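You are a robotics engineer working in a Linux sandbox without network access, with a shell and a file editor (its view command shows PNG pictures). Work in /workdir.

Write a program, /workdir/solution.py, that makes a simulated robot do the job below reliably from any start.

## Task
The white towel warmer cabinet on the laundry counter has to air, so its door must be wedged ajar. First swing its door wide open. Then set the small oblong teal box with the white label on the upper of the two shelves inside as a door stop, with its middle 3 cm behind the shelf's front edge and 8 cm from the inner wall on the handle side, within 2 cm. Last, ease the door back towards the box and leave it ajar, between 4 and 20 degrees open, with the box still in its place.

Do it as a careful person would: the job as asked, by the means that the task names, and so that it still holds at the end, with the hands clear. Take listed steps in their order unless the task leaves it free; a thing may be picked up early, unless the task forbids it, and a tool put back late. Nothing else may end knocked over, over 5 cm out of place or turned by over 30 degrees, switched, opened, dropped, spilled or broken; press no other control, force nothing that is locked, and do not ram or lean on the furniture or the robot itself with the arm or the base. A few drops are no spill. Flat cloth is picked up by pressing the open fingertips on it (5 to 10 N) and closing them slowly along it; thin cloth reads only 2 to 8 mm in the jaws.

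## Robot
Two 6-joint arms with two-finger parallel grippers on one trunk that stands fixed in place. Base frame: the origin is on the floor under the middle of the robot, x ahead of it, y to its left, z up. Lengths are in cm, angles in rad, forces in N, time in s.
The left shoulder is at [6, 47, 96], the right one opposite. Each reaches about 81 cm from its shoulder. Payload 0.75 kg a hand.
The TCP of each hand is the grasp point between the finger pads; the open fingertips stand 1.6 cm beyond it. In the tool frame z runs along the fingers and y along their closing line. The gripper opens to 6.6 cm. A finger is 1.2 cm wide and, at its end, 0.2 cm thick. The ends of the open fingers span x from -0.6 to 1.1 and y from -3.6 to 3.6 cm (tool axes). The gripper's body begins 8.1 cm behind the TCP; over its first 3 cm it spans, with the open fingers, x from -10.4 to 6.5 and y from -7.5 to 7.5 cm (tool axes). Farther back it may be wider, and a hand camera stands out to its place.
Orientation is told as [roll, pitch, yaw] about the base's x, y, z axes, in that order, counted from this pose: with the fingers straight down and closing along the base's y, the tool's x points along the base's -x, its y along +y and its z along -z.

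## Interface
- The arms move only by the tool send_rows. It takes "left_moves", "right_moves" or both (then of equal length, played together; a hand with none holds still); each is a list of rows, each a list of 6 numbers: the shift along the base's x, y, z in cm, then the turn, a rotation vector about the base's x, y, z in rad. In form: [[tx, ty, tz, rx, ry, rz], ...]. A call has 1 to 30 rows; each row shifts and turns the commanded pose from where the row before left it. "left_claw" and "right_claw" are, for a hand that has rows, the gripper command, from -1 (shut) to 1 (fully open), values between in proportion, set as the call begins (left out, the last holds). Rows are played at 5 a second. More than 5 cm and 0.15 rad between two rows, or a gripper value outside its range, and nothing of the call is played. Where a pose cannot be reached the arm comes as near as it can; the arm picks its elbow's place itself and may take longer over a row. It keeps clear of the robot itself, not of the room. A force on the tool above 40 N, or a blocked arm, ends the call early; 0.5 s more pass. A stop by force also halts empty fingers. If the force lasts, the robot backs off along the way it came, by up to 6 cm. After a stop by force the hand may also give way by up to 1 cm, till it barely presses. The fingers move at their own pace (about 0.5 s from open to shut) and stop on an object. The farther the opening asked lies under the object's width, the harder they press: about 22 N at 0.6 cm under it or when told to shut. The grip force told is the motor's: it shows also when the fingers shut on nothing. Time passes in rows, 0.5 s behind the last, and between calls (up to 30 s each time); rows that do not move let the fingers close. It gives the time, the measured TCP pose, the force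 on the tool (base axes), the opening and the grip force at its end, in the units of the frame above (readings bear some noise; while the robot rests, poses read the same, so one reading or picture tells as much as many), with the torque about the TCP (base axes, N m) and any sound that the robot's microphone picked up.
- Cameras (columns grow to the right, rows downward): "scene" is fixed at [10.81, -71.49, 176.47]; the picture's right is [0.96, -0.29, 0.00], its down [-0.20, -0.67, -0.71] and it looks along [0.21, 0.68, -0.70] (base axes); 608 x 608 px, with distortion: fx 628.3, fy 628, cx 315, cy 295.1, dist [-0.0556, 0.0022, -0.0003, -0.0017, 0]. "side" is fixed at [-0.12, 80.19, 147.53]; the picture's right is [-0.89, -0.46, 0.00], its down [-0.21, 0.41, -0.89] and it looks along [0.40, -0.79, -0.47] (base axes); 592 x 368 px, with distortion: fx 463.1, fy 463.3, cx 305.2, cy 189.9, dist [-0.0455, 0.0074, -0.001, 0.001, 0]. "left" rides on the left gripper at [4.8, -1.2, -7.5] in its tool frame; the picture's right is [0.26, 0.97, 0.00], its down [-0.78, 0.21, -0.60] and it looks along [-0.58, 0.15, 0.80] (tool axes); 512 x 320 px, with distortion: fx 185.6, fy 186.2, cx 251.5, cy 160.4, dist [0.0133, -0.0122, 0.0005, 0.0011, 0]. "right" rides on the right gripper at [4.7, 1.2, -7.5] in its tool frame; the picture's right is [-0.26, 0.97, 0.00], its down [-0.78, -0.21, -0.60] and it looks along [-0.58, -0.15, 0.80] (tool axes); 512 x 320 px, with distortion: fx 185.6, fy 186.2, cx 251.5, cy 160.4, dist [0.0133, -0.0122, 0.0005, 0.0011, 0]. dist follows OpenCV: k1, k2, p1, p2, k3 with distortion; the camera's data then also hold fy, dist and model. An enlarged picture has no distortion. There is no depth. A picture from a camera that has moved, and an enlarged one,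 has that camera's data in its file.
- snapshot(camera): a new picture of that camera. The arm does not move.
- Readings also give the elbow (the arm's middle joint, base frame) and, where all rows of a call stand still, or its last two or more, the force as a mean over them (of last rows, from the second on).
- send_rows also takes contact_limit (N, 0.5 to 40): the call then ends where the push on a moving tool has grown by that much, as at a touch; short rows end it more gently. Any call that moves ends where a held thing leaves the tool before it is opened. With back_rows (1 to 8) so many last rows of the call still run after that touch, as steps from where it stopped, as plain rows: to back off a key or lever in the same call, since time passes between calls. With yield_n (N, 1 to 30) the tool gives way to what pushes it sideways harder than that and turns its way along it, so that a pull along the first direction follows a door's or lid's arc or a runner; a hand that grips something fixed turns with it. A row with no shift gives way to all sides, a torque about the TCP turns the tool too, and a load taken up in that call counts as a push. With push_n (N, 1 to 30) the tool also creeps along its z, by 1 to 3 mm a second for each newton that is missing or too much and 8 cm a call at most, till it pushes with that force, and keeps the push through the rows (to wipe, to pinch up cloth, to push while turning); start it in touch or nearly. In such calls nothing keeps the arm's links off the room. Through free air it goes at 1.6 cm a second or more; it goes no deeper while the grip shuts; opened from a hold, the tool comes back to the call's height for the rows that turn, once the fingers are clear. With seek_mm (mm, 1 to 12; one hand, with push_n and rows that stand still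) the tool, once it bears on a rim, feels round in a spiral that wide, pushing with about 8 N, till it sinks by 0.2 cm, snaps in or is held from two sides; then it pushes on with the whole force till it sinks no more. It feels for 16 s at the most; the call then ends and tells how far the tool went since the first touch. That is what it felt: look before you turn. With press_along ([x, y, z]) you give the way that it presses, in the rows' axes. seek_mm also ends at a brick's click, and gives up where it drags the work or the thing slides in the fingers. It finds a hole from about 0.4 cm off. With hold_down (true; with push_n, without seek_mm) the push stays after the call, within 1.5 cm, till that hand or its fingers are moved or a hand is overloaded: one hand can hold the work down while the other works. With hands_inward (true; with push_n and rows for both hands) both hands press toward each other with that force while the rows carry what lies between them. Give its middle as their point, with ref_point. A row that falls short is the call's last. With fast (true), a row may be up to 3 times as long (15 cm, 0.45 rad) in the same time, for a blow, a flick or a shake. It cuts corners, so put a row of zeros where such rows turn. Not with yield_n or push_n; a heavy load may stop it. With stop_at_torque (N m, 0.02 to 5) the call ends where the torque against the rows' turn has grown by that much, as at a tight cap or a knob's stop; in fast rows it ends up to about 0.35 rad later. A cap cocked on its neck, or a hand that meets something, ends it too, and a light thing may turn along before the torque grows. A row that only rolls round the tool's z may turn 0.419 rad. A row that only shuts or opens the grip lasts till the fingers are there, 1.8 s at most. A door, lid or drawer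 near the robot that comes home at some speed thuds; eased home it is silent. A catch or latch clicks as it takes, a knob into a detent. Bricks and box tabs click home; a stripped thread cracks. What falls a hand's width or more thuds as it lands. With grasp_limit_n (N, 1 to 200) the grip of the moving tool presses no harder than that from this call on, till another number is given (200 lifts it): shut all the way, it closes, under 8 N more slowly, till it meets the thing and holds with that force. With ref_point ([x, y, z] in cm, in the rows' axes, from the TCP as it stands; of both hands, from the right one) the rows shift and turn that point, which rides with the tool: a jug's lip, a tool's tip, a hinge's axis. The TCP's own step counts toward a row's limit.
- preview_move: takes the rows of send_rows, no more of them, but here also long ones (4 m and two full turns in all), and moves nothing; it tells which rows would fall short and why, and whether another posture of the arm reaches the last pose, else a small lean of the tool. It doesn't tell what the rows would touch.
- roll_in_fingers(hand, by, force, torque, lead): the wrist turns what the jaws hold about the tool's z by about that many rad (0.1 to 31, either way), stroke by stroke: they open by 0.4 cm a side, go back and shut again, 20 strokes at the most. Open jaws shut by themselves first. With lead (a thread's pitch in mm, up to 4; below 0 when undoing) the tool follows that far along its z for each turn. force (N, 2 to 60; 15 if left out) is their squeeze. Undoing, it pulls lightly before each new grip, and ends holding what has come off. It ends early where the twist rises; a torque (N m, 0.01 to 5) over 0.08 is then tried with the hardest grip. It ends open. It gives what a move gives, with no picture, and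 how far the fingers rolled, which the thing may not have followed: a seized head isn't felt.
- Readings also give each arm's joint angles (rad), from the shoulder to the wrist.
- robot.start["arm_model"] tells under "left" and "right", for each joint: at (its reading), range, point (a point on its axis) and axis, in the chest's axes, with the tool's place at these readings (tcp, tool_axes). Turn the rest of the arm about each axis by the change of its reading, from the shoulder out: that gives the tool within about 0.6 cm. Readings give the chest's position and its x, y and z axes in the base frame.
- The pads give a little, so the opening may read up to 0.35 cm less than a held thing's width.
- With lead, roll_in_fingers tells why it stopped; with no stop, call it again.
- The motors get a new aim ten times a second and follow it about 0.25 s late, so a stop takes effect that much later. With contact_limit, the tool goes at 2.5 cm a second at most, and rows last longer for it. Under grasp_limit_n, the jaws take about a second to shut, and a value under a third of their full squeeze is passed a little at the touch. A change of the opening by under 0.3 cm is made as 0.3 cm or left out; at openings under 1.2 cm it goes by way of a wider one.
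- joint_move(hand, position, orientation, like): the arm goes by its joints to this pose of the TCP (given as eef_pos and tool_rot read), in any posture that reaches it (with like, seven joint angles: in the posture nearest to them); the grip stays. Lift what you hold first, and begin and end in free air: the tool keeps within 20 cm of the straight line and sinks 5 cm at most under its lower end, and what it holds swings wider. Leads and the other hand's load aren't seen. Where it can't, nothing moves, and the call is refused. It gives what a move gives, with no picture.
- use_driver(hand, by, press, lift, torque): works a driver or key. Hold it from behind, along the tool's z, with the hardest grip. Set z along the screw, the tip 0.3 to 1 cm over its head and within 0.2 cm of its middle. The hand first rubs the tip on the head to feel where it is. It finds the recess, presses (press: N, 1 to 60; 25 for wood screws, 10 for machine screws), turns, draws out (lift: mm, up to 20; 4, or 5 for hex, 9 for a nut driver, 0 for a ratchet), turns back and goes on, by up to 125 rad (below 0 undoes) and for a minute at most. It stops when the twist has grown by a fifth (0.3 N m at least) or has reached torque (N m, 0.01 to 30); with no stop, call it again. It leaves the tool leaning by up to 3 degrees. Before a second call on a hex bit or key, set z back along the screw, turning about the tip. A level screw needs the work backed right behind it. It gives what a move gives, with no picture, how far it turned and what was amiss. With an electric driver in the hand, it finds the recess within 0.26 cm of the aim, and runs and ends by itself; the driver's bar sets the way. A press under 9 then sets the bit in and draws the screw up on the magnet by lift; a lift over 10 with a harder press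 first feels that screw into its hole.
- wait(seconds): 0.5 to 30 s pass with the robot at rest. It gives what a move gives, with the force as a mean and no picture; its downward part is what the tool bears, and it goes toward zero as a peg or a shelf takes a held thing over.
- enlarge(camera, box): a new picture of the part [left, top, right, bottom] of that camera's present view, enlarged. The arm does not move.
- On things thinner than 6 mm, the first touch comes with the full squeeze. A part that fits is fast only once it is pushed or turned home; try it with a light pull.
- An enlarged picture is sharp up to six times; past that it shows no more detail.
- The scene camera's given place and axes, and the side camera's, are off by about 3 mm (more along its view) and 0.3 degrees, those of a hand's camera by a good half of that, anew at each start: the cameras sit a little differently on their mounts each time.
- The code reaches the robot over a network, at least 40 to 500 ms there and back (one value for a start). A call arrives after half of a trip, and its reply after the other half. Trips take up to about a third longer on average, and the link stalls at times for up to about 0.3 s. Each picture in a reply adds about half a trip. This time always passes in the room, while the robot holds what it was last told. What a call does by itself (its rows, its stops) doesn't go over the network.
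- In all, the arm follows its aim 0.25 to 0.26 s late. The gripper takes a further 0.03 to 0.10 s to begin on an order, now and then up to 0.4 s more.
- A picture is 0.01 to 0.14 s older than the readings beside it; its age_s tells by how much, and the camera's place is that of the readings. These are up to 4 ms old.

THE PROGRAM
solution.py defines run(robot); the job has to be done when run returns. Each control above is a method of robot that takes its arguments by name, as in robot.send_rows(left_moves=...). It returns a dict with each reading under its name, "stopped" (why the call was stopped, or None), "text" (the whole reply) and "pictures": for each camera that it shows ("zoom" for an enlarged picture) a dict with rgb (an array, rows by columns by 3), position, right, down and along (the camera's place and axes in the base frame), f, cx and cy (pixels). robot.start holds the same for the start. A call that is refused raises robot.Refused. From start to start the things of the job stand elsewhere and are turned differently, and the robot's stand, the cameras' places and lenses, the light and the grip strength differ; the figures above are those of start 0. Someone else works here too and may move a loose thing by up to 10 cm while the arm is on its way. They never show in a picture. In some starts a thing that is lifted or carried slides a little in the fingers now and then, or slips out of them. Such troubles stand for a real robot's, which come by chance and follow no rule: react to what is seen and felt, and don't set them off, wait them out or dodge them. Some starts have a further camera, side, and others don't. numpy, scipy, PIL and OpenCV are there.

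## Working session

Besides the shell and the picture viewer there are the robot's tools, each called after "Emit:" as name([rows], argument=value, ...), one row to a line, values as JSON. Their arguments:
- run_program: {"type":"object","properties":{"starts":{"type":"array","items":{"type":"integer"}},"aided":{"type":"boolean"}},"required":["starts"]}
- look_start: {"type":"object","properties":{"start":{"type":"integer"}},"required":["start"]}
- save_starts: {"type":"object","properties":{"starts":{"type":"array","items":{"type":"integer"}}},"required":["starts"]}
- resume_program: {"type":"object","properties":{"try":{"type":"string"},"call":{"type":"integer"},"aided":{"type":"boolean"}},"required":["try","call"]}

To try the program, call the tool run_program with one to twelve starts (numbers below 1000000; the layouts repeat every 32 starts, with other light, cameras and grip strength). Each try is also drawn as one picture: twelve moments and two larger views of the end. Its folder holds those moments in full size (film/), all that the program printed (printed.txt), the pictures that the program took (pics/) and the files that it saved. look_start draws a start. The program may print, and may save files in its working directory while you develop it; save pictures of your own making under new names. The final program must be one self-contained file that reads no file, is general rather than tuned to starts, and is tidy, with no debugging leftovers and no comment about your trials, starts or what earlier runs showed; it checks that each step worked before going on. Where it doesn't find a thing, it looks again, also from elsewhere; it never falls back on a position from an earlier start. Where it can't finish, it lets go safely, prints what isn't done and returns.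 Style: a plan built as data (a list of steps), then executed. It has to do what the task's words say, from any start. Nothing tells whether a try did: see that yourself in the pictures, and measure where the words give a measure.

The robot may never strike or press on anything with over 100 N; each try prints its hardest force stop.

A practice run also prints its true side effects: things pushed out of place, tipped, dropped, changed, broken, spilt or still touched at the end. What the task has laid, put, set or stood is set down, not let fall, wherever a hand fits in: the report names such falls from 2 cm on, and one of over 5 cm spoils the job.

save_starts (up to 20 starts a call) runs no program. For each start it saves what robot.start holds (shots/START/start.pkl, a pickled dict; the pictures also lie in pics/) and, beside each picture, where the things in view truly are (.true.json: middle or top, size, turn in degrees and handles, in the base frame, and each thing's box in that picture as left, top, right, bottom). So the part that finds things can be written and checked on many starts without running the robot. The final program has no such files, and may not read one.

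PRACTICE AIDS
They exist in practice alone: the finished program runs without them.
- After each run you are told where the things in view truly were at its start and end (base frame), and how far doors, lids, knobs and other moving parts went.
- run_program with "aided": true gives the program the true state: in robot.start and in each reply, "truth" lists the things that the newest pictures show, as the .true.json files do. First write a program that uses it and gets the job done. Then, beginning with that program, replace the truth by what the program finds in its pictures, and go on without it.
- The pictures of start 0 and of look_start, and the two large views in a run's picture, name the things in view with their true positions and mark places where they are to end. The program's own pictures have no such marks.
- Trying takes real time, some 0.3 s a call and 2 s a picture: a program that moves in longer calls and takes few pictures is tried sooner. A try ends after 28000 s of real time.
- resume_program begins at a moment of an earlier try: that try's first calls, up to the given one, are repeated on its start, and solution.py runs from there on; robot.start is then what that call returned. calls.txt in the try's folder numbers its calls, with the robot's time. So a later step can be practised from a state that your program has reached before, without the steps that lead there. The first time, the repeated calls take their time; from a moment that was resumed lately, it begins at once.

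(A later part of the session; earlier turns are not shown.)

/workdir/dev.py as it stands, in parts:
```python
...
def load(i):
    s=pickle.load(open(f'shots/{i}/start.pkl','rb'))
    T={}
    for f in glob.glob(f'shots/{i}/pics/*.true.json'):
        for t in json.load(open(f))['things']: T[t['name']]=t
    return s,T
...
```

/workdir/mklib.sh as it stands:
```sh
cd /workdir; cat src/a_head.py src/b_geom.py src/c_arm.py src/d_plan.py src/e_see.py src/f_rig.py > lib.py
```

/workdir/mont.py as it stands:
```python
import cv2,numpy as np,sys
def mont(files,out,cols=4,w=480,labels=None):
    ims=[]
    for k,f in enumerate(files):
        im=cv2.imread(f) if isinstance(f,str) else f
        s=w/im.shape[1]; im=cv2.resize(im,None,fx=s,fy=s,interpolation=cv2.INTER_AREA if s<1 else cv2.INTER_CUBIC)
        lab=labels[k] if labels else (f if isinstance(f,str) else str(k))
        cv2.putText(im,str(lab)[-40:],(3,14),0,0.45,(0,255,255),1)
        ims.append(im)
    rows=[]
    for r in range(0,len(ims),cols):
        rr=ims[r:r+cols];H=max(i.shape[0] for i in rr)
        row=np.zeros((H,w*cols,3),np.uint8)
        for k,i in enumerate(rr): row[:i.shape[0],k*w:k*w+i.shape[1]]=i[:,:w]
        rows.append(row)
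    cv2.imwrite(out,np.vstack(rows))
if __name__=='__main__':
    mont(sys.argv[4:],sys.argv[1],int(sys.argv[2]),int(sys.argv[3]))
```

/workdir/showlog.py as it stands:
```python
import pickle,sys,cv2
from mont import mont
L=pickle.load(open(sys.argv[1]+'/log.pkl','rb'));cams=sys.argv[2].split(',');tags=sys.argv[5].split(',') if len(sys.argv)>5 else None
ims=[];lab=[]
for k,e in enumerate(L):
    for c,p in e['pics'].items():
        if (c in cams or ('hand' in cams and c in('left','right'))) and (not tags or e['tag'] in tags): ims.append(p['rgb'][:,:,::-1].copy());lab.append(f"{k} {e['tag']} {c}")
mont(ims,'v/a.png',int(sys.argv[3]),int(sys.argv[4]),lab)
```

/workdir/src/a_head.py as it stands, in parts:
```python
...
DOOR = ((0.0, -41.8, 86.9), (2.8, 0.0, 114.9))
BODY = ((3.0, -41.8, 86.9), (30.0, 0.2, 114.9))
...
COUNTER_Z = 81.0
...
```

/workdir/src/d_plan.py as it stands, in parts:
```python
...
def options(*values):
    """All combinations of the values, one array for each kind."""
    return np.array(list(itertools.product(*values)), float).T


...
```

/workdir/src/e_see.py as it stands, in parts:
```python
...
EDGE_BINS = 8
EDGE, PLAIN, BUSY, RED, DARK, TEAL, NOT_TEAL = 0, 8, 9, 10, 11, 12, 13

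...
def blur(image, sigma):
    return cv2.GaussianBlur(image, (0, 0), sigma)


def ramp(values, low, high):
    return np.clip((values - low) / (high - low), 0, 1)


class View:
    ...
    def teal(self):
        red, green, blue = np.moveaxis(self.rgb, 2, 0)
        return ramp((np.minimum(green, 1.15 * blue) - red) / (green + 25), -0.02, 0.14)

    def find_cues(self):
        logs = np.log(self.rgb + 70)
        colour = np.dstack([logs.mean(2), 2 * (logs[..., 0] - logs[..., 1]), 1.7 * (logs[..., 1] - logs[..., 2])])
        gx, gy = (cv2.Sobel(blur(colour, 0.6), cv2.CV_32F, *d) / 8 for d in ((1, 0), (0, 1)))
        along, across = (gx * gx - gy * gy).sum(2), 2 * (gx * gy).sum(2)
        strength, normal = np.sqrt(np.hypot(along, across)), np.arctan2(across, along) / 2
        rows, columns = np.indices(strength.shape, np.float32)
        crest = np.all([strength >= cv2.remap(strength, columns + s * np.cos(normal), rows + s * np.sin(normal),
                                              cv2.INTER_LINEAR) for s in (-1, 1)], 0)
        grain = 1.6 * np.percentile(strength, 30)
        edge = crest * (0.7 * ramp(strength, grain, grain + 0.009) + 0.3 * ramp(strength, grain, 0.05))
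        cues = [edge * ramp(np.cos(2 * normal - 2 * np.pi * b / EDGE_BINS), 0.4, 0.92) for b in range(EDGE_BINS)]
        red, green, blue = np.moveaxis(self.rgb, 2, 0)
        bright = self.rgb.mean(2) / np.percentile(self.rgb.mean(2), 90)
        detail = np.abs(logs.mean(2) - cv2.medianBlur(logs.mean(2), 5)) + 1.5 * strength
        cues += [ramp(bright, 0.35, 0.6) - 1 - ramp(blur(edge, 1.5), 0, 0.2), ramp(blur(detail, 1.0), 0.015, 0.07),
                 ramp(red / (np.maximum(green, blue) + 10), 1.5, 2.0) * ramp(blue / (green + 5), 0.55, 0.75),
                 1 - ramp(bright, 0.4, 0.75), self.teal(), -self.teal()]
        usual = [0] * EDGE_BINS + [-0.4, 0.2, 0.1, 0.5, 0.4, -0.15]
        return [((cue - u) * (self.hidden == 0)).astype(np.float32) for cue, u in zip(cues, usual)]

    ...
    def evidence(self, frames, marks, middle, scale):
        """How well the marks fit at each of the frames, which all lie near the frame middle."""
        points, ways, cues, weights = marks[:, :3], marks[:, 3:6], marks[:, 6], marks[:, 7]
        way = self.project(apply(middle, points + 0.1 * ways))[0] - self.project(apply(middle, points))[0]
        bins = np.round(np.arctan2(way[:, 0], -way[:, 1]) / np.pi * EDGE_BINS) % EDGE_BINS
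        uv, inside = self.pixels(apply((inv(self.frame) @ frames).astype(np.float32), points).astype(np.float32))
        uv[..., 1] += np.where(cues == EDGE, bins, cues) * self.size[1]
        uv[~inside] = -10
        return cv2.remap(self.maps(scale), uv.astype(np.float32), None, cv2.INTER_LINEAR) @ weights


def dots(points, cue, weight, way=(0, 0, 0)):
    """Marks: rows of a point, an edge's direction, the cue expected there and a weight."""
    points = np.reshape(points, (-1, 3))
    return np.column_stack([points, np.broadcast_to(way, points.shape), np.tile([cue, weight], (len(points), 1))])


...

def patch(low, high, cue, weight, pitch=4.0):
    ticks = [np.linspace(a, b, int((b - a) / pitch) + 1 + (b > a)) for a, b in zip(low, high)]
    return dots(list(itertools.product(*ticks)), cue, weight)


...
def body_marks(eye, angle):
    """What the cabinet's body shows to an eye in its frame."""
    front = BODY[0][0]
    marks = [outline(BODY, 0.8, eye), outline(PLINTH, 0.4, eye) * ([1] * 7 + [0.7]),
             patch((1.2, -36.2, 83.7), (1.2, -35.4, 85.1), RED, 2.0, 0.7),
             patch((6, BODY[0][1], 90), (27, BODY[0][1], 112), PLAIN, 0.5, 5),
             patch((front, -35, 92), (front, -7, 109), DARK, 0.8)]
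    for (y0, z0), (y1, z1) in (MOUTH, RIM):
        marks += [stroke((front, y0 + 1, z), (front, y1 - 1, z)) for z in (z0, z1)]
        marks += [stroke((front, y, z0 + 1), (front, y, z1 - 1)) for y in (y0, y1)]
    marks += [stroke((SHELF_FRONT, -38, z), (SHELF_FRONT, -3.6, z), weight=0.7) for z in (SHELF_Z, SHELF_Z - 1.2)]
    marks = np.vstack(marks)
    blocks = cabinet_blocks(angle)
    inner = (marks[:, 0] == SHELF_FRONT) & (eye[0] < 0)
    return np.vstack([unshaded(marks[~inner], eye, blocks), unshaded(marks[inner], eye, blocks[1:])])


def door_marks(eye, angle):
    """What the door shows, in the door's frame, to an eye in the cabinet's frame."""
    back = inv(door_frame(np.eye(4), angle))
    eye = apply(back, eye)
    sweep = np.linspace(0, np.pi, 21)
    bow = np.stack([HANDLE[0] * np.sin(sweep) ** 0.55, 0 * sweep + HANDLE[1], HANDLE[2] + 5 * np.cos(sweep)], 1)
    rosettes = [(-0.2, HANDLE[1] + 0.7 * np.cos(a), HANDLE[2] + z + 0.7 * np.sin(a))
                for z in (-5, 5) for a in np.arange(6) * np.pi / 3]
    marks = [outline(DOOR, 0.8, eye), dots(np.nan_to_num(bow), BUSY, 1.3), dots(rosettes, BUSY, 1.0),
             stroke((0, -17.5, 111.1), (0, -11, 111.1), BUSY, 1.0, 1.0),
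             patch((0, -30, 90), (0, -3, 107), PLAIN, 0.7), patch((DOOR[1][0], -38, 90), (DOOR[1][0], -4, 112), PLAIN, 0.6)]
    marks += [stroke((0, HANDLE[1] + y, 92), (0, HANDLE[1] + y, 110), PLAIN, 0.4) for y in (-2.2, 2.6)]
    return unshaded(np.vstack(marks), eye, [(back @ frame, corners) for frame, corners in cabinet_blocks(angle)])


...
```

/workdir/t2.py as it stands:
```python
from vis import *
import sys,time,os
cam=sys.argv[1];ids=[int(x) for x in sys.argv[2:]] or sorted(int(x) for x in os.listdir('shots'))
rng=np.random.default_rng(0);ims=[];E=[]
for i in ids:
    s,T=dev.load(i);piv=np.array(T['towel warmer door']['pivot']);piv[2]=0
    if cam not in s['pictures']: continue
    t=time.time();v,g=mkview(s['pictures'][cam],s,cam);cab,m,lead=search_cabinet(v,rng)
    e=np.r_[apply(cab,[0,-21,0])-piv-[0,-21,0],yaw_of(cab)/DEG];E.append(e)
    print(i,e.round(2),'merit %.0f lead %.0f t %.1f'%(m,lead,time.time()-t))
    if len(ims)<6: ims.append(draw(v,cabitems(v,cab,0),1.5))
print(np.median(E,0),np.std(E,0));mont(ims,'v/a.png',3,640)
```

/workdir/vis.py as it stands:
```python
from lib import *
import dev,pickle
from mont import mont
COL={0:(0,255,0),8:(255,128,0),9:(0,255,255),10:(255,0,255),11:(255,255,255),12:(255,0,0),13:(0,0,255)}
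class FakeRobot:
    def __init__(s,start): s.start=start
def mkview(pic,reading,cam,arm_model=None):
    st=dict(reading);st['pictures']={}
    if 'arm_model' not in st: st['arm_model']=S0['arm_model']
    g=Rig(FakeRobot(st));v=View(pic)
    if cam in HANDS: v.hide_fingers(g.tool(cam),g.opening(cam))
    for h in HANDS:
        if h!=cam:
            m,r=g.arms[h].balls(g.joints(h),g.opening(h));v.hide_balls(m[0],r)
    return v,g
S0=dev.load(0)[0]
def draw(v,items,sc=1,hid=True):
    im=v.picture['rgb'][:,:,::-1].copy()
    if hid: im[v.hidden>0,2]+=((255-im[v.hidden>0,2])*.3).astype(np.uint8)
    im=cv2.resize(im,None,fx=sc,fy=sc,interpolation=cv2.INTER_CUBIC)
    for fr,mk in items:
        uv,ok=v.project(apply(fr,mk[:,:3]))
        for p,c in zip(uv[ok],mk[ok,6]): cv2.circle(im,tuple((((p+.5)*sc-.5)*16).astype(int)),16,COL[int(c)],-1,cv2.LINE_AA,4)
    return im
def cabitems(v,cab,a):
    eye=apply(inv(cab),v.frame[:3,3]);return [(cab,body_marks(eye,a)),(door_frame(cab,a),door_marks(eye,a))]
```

View /workdir/v/a.png

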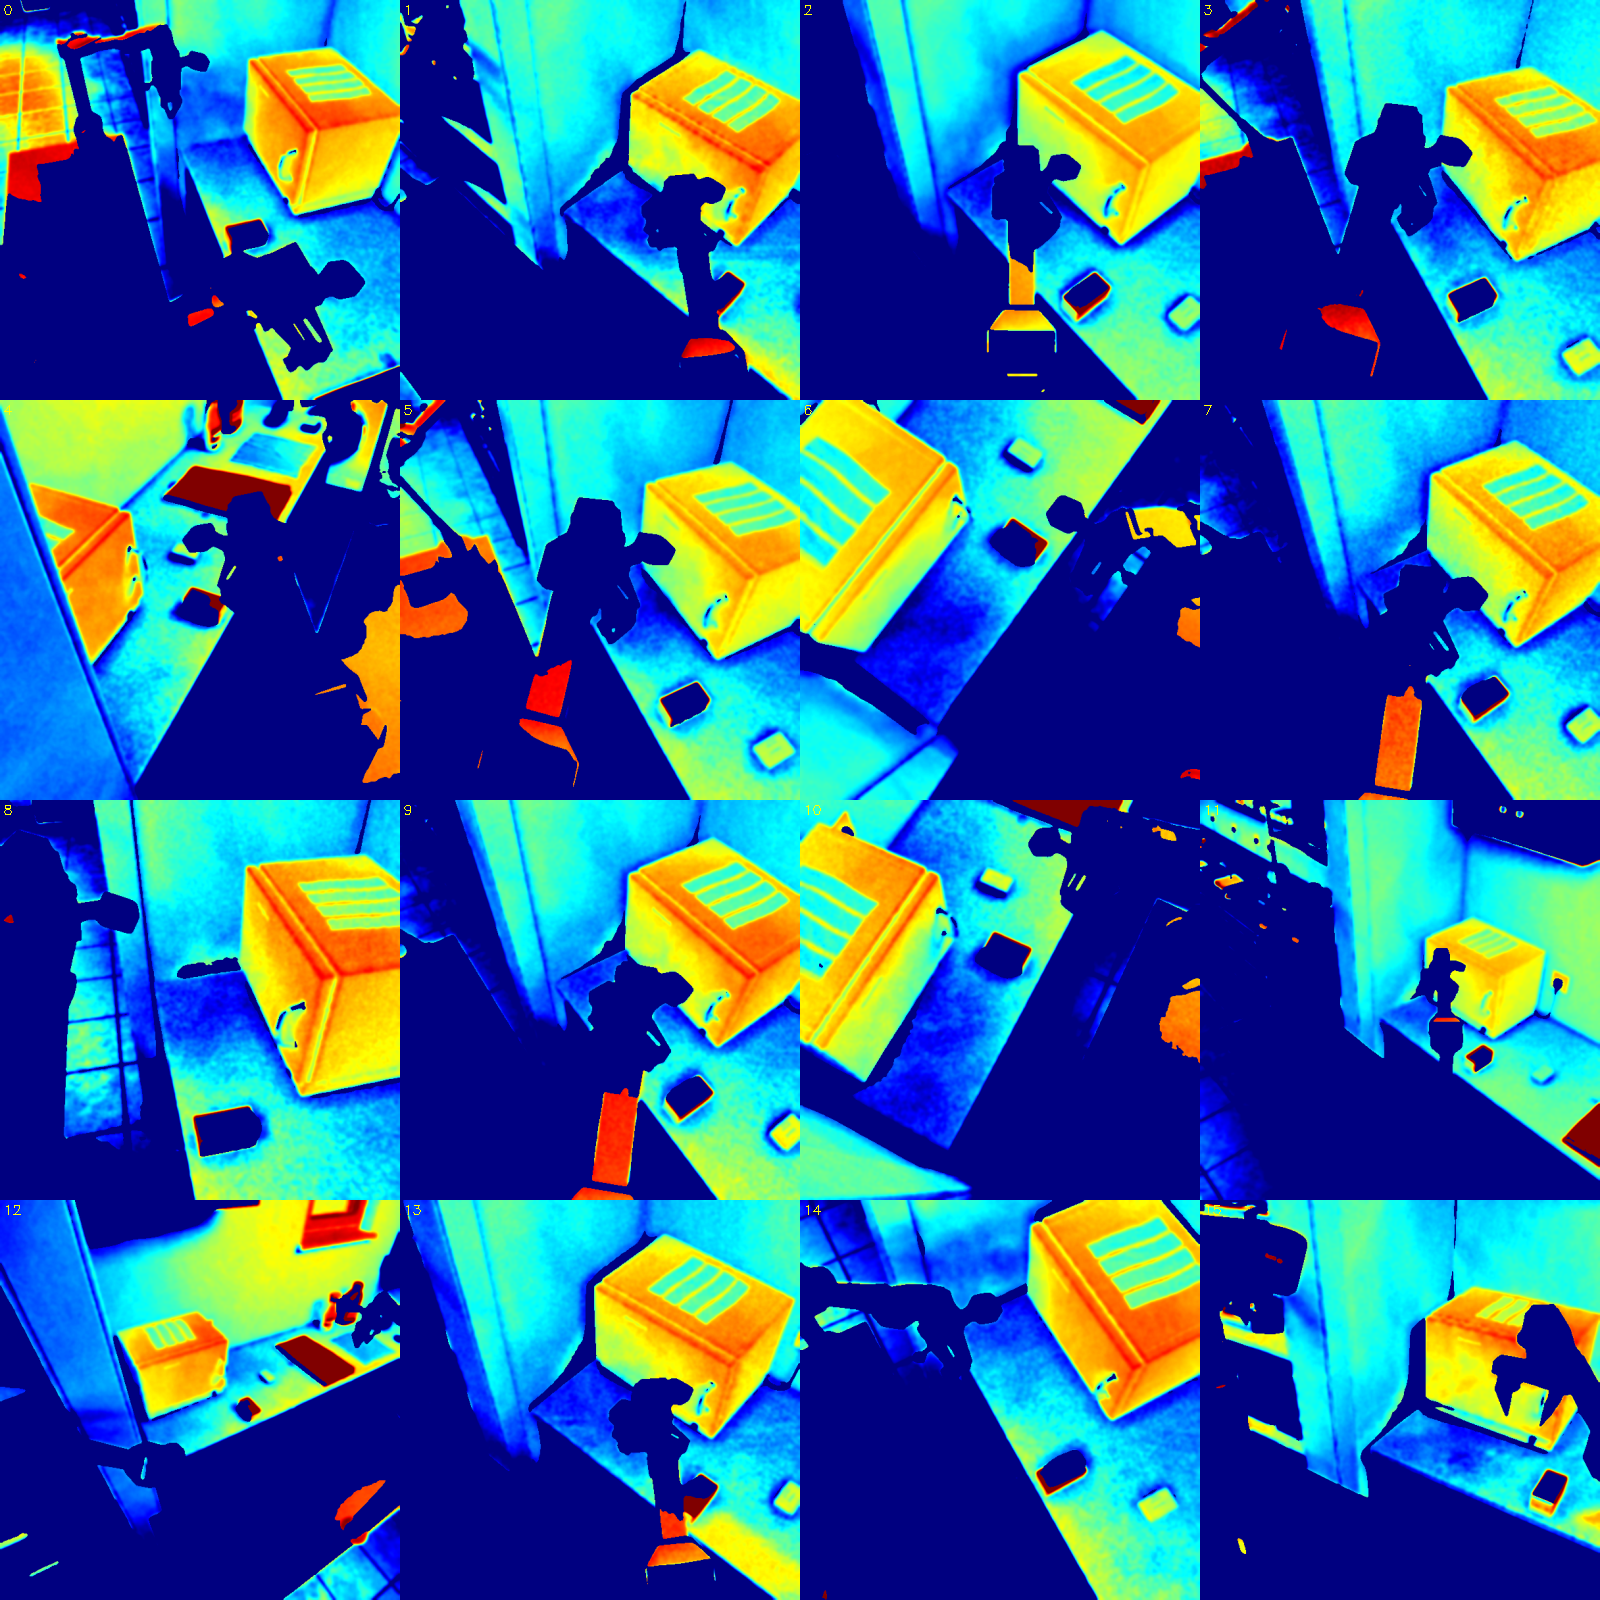

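```bash
cd /workdir && python3 showlog.py runs/005_start26 hand 4 500 && cp v/a.png v/b.png && python3 showlog.py runs/005_start0 hand 4 500; python3 - <<'E'
import pickle
for r in ('005_start26','005_start0'):
    L=pickle.load(open(f'/workdir/runs/{r}/log.pkl','rb'))
    for k,e in enumerate(L):
        b=e['truth']['slide box'];print(k,e['tag'],list(e['pics']),e['truth']['towel warmer door']['now'],b['centre'],b['yaw'],b['tilt'])
print(L[0]['truth'])
E
```

```text
0 far ['right', 'scene'] 0.0 [43.2, -25.0, 83.7] -90.0 0
1 near ['right'] 0.0 [43.2, -25.0, 83.7] -90.0 0
2 at ['right'] 0.0 [43.2, -25.0, 83.7] -90.0 0
3 pop ['right', 'scene'] 7.7 [43.2, -25.0, 83.7] -90.0 0
4 pulled ['scene'] 25.7 [43.2, -25.0, 83.7] -90.0 0
5 released ['right', 'scene', 'side'] 25.7 [43.2, -25.0, 83.7] -90.0 0
6 before push ['right', 'scene'] 25.7 [43.2, -25.0, 83.7] -90.0 0
7 pushed ['scene'] 97.2 [43.2, -25.0, 83.7] -90.0 0
8 after push ['right', 'scene', 'side'] 97.3 [43.2, -25.0, 83.7] -90.0 0
9 inside ['right', 'scene', 'side'] 97.3 [43.2, -25.0, 83.7] -90.0 0
10 inside2 ['right'] 97.3 [43.2, -25.0, 83.7] -90.0 0
11 box high ['right', 'scene'] 97.3 [43.2, -25.0, 83.7] -90.0 0
12 box 10 ['right'] 97.3 [43.2, -25.0, 83.7] -90.0 0
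13 box 6 ['right'] 97.3 [49.0, -27.8, 83.7] -90.0 0
14 box 0 ['right'] 97.3 [49.0, -27.8, 83.7] -90.0 0
15 gripped ['right'] 97.3 [49.0, -27.8, 83.7] -90.0 0
16 lifted ['right', 'scene'] 97.3 [49.0, -27.8, 83.7] -90.0 0
17 front ['right', 'scene', 'side'] 97.3 [49.0, -27.8, 83.7] -90.0 0
18 over ['right', 'scene'] 97.3 [49.0, -27.8, 83.7] -90.0 0
19 down ['right'] 97.3 [49.0, -27.8, 83.7] -90.0 0
20 open ['right'] 97.3 [49.0, -27.8, 83.7] -90.0 0
21 back ['right', 'scene'] 97.3 [49.0, -27.8, 83.7] -90.0 0
22 check ['right', 'scene', 'side'] 97.3 [49.0, -27.8, 83.7] -90.0 0
23 before push ['left', 'scene'] 97.3 [49.0, -27.8, 83.7] -90.0 0
24 pushed ['scene'] 41.5 [49.0, -27.8, 83.7] -90.0 0
25 after push ['left', 'scene', 'side'] 38.8 [49.0, -27.8, 83.7] -90.0 0
26 before push ['right', 'scene'] 41.4 [49.0, -27.8, 83.7] -90.0 0
27 pushed ['scene'] 12.0 [49.0, -27.8, 83.7] -90.0 0
28 after push ['right', 'scene', 'side'] 12.0 [49.0, -27.8, 83.7] -90.0 0
0 far ['left', 'scene'] 0.0 [44.0, -0.8, 83.7] -90.0 0
1 near ['left'] 0.0 [44.0, -0.8, 83.7] -90.0 0
2 at ['left'] 0.0 [44.0, -0.8, 83.7] -90.0 0
3 pop ['left', 'scene'] 6.8 [44.0, -0.8, 83.7] -90.0 0
4 pulled ['scene'] 63.9 [44.0, -0.8, 83.7] -90.0 0
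5 released ['left', 'scene', 'side'] 74.0 [44.0, -0.8, 83.7] -90.0 0
6 before push ['left', 'scene'] 75.7 [44.0, -0.8, 83.7] -90.0 0
7 pushed ['scene'] 97.7 [44.0, -0.8, 83.7] -90.0 0
8 after push ['left', 'scene', 'side'] 97.7 [44.0, -0.8, 83.7] -90.0 0
9 inside ['left', 'scene', 'side'] 97.7 [44.0, -0.8, 83.7] -90.0 0
10 inside2 ['left'] 97.7 [44.0, -0.8, 83.7] -90.0 0
11 box high ['left', 'scene'] 97.7 [44.0, -0.8, 83.7] -90.0 0
12 box 10 ['left'] 97.7 [44.0, -0.8, 83.7] -90.0 0
13 box 6 ['left'] 97.7 [44.0, -0.8, 83.7] -90.0 0
14 box 0 ['left'] 97.7 [44.1, -0.8, 83.7] -90.0 0
15 gripped ['left'] 97.7 [44.1, -2.0, 83.7] -89.0 0
16 lifted ['left', 'scene'] 97.7 [43.8, -1.6, 83.7] -89.0 0
17 front ['left', 'scene', 'side'] 97.7 [45.5, 4.0, 83.7] -89.0 0
18 over ['left', 'scene'] 97.7 [45.5, 4.0, 83.7] -89.0 0
19 down ['left'] 97.7 [45.5, 4.0, 83.7] -89.0 0
20 open ['left'] 97.7 [45.5, 4.0, 83.7] -89.0 0
21 back ['left', 'scene'] 97.7 [45.5, 4.0, 83.7] -89.0 0
22 check ['left', 'scene', 'side'] 97.7 [45.5, 4.0, 83.7] -89.0 0
23 before push ['left', 'scene'] 97.7 [45.5, 4.0, 83.7] -89.0 0
24 pushed ['scene'] 10.7 [45.5, 4.0, 83.7] -89.0 0
25 after push ['left', 'scene', 'side'] 10.5 [45.5, 4.0, 83.7] -89.0 0
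{'towel warmer door': {'name': 'towel warmer door', 'centre': [61.3, 23.9, 100.9], 'handles': [[55.9, 6.5, 101.0]], 'moves': 'turns', 'axis': [0.0, 0.0, -1.0], 'pivot': [59.9, 44.8, 98.0], 'now': 0.0, 'shut_open': [0.0, 110.0]}, 'slide box': {'name': 'slide box', 'centre': [44.0, -0.8, 83.7], 'size': [5.6, 11.0, 5.5], 'yaw': -90.0, 'tilt': 0, 'foot_top_z': [81.0, 86.5]}, 'towel warmer switch': {'name': 'towel warmer switch', 'centre': [61.4, 9.0, 84.4], 'handles': [[61.1, 9.5, 84.4]], 'moves': 'turns', 'axis': [0.0, 0.0, -1.0], 'pivot': [61.5, 9.0, 84.4], 'now': -7.0, 'shut_open': [-7.0, 7.0]}, 'dish cloth': {'name': 'dish cloth', 'centre': [77.1, 23.8, 115.1], 'corners': [[86.0, 14.3, 115.2], [86.5, 33.0, 115.2], [67.7, 33.7, 115.1], [67.1, 14.9, 115.1]], 'top_z': 115.4, 'own_corners': [[67.7, 33.7, 115.1], [67.1, 14.9, 115.1], [86.0, 14.3, 115.2], [86.5, 33.0, 115.2]], 'lies_open': 1.0}, 'wrapped soap': {'name': 'wrapped soap', 'centre': [60.0, -22.0, 82.4], 'size': [8.5, 5.5, 2.8], 'yaw': -180.0, 'tilt': 0, 'foot_top_z': [81.0, 83.8]}, 'cleaning top drawer': {'name': 'cleaning top drawer', 'centre': [55.4, 10.5, 66.4], 'handles': [[34.9, 10.5, 68.3]], 'moves': 'slides', 'axis': [-1.0, 0.0, 0.0], 'now': 0.0, 'shut_open': [0.0, 36.0]}}
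```

View /workdir/v/b.png

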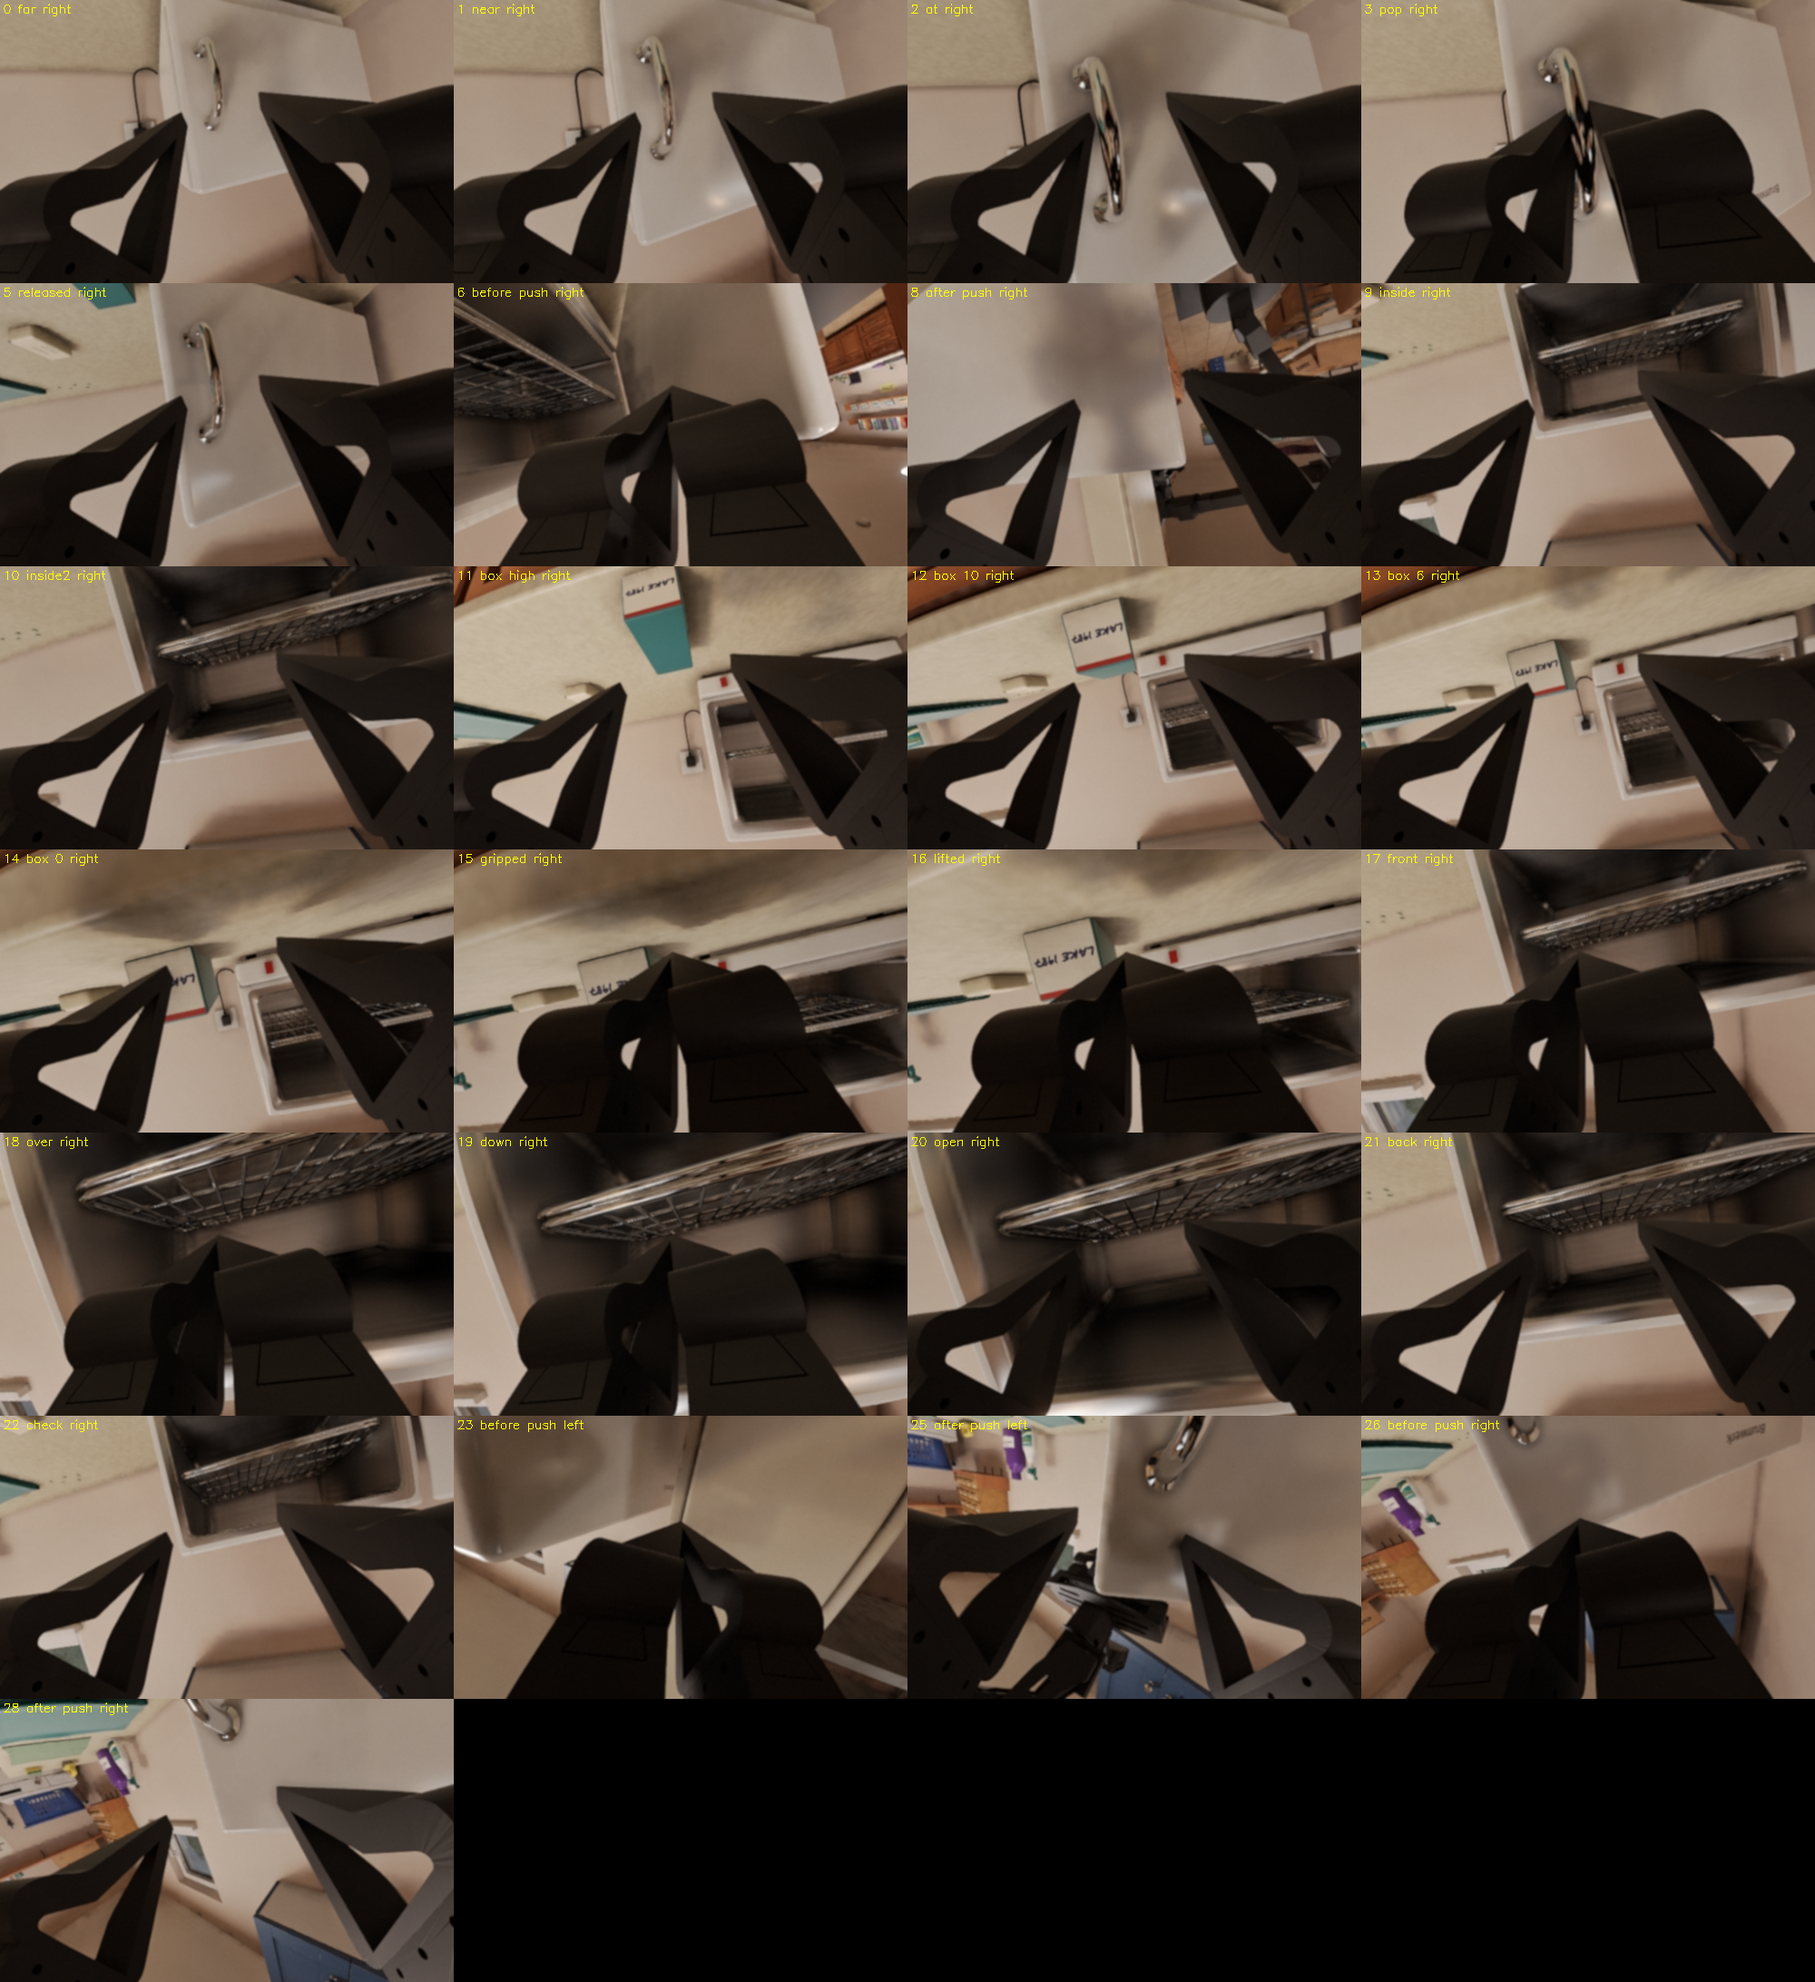

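```bash
cd /workdir && python3 - <<'E'
import re
s=open('src/e_see.py').read()
s=s.replace("EDGE, PLAIN, BUSY, RED, DARK, TEAL, NOT_TEAL = 0, 8, 9, 10, 11, 12, 13","EDGE, PLAIN, BUSY, RED, DARK, TEAL, WHITE = 0, 8, 9, 10, 11, 12, 13")
s=s.replace("""        cues += [ramp(bright, 0.35, 0.6) - 1""","""        bluish = blur(np.log((blue + 8) / np.sqrt((red + 8) * (green + 8))), 1.0)
        white = ramp(bluish - np.percentile(bluish[bright > 0.6], 30), 0.03, 0.1) * ramp(bright, 0.35, 0.6)
        cues += [ramp(bright, 0.35, 0.6) - 1""")
s=s.replace("self.teal(), -self.teal()]","self.teal(), white * (1 - self.teal())]")
s=s.replace("[-0.4, 0.2, 0.1, 0.5, 0.4, -0.15]","[-0.4, 0.2, 0.1, 0.5, 0.4, 0.45]")
s=s.replace("""        points, ways, cues, weights = marks""","""        if not len(marks):
            return np.zeros(len(frames))
        points, ways, cues, weights = marks""")
s=s.replace("""    return np.column_stack([points, np.broadcast_to(way, points.shape), np.tile([cue, weight], (len(points), 1))])""",
"""    count = len(points)
    return np.column_stack([points, np.broadcast_to(way, points.shape), np.full(count, cue), np.full(count, weight)])""")
s=s.replace("""def patch(low, high, cue, weight, pitch=4.0):
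    ticks = [np.linspace(a, b, int((b - a) / pitch) + 1 + (b > a)) for a, b in zip(low, high)]
    return dots(list(itertools.product(*ticks)), cue, weight)
""","""def patch(low, high, eye, weights, pitch=4.0):
    \"\"\"Marks over a flat rectangle for each cue in weights; a slanting view counts for less.\"\"\"
    points = options(*(np.linspace(a, b, int((b - a) / pitch) + 1 + (b > a)) for a, b in zip(low, high))).T
    sight = points - eye
    slant = np.abs(sight[:, np.argmin(np.subtract(high, low))]) / np.linalg.norm(sight, axis=1)
    return np.vstack([dots(points, cue, weight * slant) for cue, weight in weights.items()])
""")
s=s.replace("""             patch((1.2, -36.2, 83.7), (1.2, -35.4, 85.1), RED, 2.0, 0.7),
             patch((6, BODY[0][1], 90), (27, BODY[0][1], 112), PLAIN, 0.5, 5),
             patch((front, -35, 92), (front, -7, 109), DARK, 0.8)]
""","""             patch((1.2, -36.2, 83.7), (1.2, -35.4, 85.1), eye, {RED: 3.0}, 0.7),
             patch((5, BODY[0][1], 89), (28, BODY[0][1], 113), eye, {PLAIN: 0.7, WHITE: 1.2}),
             patch((5, -40, BODY[1][2]), (28, -2, BODY[1][2]), eye, {WHITE: 0.6}),
             patch((-16, -54, COUNTER_Z), (24, 0, COUNTER_Z), eye, {WHITE: -0.6}, 5),
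             patch((front, -35, 92), (front, -7, 109), eye, {DARK: 1.2})]
""")
s=s.replace("""             patch((0, -30, 90), (0, -3, 107), PLAIN, 0.7), patch((DOOR[1][0], -38, 90), (DOOR[1][0], -4, 112), PLAIN, 0.6)]
""","""             patch((0, -33, 89), (0, -2, 108), eye, {PLAIN: 1.0, WHITE: 1.2}),
             patch((DOOR[1][0], -40, 89), (DOOR[1][0], -2, 113), eye, {PLAIN: 0.7, WHITE: 0.9})]
""")
open('src/e_see.py','w').write(s)
E
sh mklib.sh; python3 t2.py scene; python3 t2.py side
```

```text
0 [-0.06 -0.59  0.7   0.12] merit 209 lead 209 t 1.4
1 [-0.1   0.22  0.91 -0.35] merit 176 lead 176 t 1.3
2 [ 0.02 -0.75  0.17 -0.52] merit 172 lead 172 t 1.2
3 [-0.86 -0.3   0.27  0.75] merit 148 lead 148 t 1.3
4 [-15.22  55.31  -0.5  -25.23] merit 154 lead 31 t 1.4
5 [-0.19 -0.39  0.77  0.11] merit 176 lead 176 t 1.4
6 [ 0.48 -0.02  0.5  -0.57] merit 150 lead 150 t 1.4
7 [-0.19  0.14  0.6   0.37] merit 111 lead 50 t 1.1
8 [ 0.31 -0.23  0.09 -0.6 ] merit 92 lead 40 t 0.8
9 [ 0.7   0.19  1.22 -0.1 ] merit 182 lead 182 t 1.2
10 [ 0.37 -0.31  0.31 -0.96] merit 135 lead 135 t 1.3
11 [-0.58 -0.82 -0.42 -0.47] merit 194 lead 24 t 1.3
12 [ 0.06  0.33 -0.63  0.  ] merit 155 lead 73 t 1.0
13 [-1.8  -0.7   0.54 -0.23] merit 207 lead 207 t 1.2
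14 [-0.41 -0.    0.26 -0.6 ] merit 154 lead 154 t 1.2
15 [-23.55  40.49  -0.14 -23.06] merit 161 lead 11 t 1.3
16 [ 0.3   1.18  1.01 -0.42] merit 119 lead 119 t 1.2
17 [ 0.24 -0.05  0.46 -0.64] merit 158 lead 158 t 1.5
18 [-19.56  52.41  -0.14 -18.8 ] merit 155 lead 8 t 1.3
19 [-2.424e+01  5.680e+01  2.000e-02 -2.159e+01] merit 179 lead 7 t 1.4
20 [-0.78  0.28  0.06  0.52] merit 146 lead 146 t 1.0
21 [-0.21  0.05  0.25 -0.07] merit 181 lead 181 t 1.3
22 [-0.38 -0.63  0.49 -0.42] merit 213 lead 76 t 1.2
23 [-0.09  0.24 -0.02 -0.07] merit 157 lead 157 t 0.9
24 [-24.12  38.14   0.34 -18.95] merit 157 lead 19 t 1.2
25 [-25.02  35.79   0.08 -19.59] merit 155 lead 7 t 1.2
26 [-0.17 -0.79 -0.34  0.22] merit 124 lead 124 t 1.1
27 [ 0.25  0.18  0.83 -0.14] merit 158 lead 96 t 0.9
28 [-0.27 -0.03  0.35 -0.42] merit 168 lead 168 t 1.1
29 [ 0.48 -0.    0.74  1.  ] merit 180 lead 73 t 0.8
30 [-0.56 -0.33  0.88 -0.2 ] merit 171 lead 171 t 1.2
31 [ 0.1  -0.9   0.55 -0.1 ] merit 172 lead 85 t 1.2
[-0.19102431 -0.00355512  0.32714451 -0.38182129] [ 8.66335267 18.58309785  0.44661685  8.29265911]
0 [ 0.35  0.17  0.1  -0.39] merit 93 lead 45 t 0.6
1 [-0.81 -1.56 -0.28  0.1 ] merit 173 lead 16 t 1.0
2 [ 0.83  0.8  -0.07 -1.03] merit 145 lead 51 t 1.0
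3 [ -7.22  14.49   0.06 -28.14] merit 172 lead 8 t 1.1
4 [0.43 0.22 0.55 0.22] merit 150 lead 150 t 1.1
5 [ 0.64 -0.06  0.25  0.22] merit 112 lead 38 t 0.8
6 [ 1.15  0.07 -0.13  0.38] merit 167 lead 167 t 1.1
7 [ 0.17 -0.8   0.35  0.13] merit 151 lead 18 t 1.2
8 [  6.2   -0.15  -0.05 -26.16] merit 122 lead 16 t 0.7
9 [ 0.64  0.03 -0.03  0.16] merit 76 lead 23 t 0.7
10 [0.45 0.25 0.23 0.44] merit 175 lead 16 t 1.1
11 [-0.03 -0.29  0.4  -0.08] merit 172 lead 172 t 1.1
12 [ 0.08  0.17  0.24 -0.5 ] merit 150 lead 150 t 1.1
13 [-0.09  0.44  0.2  -0.53] merit 170 lead 65 t 1.2
14 [ 0.96  1.    0.14 -0.67] merit 143 lead 143 t 1.2
15 [ 0.32 -0.08  0.54 -0.13] merit 172 lead 172 t 1.1
16 [ 0.48 -0.14  0.26 -0.61] merit 184 lead 12 t 1.2
17 [ 0.33 -0.32  0.11 -0.67] merit 191 lead 11 t 1.2
18 [-0.13 -0.09  0.45 -0.22] merit 179 lead 179 t 1.2
19 [-0.35 -0.1  -0.03  0.27] merit 172 lead 79 t 1.2
20 [-0.28  0.07  0.69 -0.57] merit 187 lead 187 t 1.2
21 [-0.15 -0.01  0.17  0.33] merit 157 lead 58 t 1.1
22 [ 0.12  0.14 -0.01 -0.51] merit 103 lead 18 t 0.7
23 [-0.2  -0.24  0.63 -0.66] merit 185 lead 24 t 1.2
24 [-0.28 -0.06  0.26 -0.32] merit 187 lead 187 t 1.1
25 [ 0.32 -0.3   0.38  0.23] merit 148 lead 148 t 1.1
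26 [ 0.38 -0.17  0.58 -0.06] merit 197 lead 197 t 1.1
27 [ 1.16  1.04 -0.   -1.6 ] merit 146 lead 146 t 1.1
28 [-0.37 -0.4   0.43 -0.28] merit 183 lead 22 t 1.1
29 [ -4.5   -8.62   0.56 -28.95] merit 79 lead 5 t 0.7
30 [ 0.17 -0.42  0.61 -0.44] merit 214 lead 214 t 1.1
31 [ 0.84 -0.59  0.21 -0.81] merit 103 lead 44 t 0.7
[ 0.24611925 -0.07349737  0.23850558 -0.35496851] [1.92900873 3.01604669 0.24783779 8.03342542]
```

```bash
cd /workdir && python3 t2.py scene 4 15 19 13 9 1
```

```text
4 [-15.22  55.29  -0.48 -25.23] merit 154 lead 31 t 1.3
15 [-23.57  40.44  -0.12 -23.07] merit 161 lead 11 t 1.3
19 [-24.61  57.19   0.1  -21.14] merit 183 lead 11 t 1.3
13 [-1.79 -0.69  0.53 -0.22] merit 207 lead 207 t 1.2
9 [ 0.69  0.2   1.23 -0.12] merit 182 lead 182 t 1.1
1 [-0.1   0.22  0.91 -0.36] merit 176 lead 176 t 1.3
[ -8.50657179  20.3268724    0.31561375 -10.74825853] [10.80948612 26.07517822  0.58778363 11.51691557]
```

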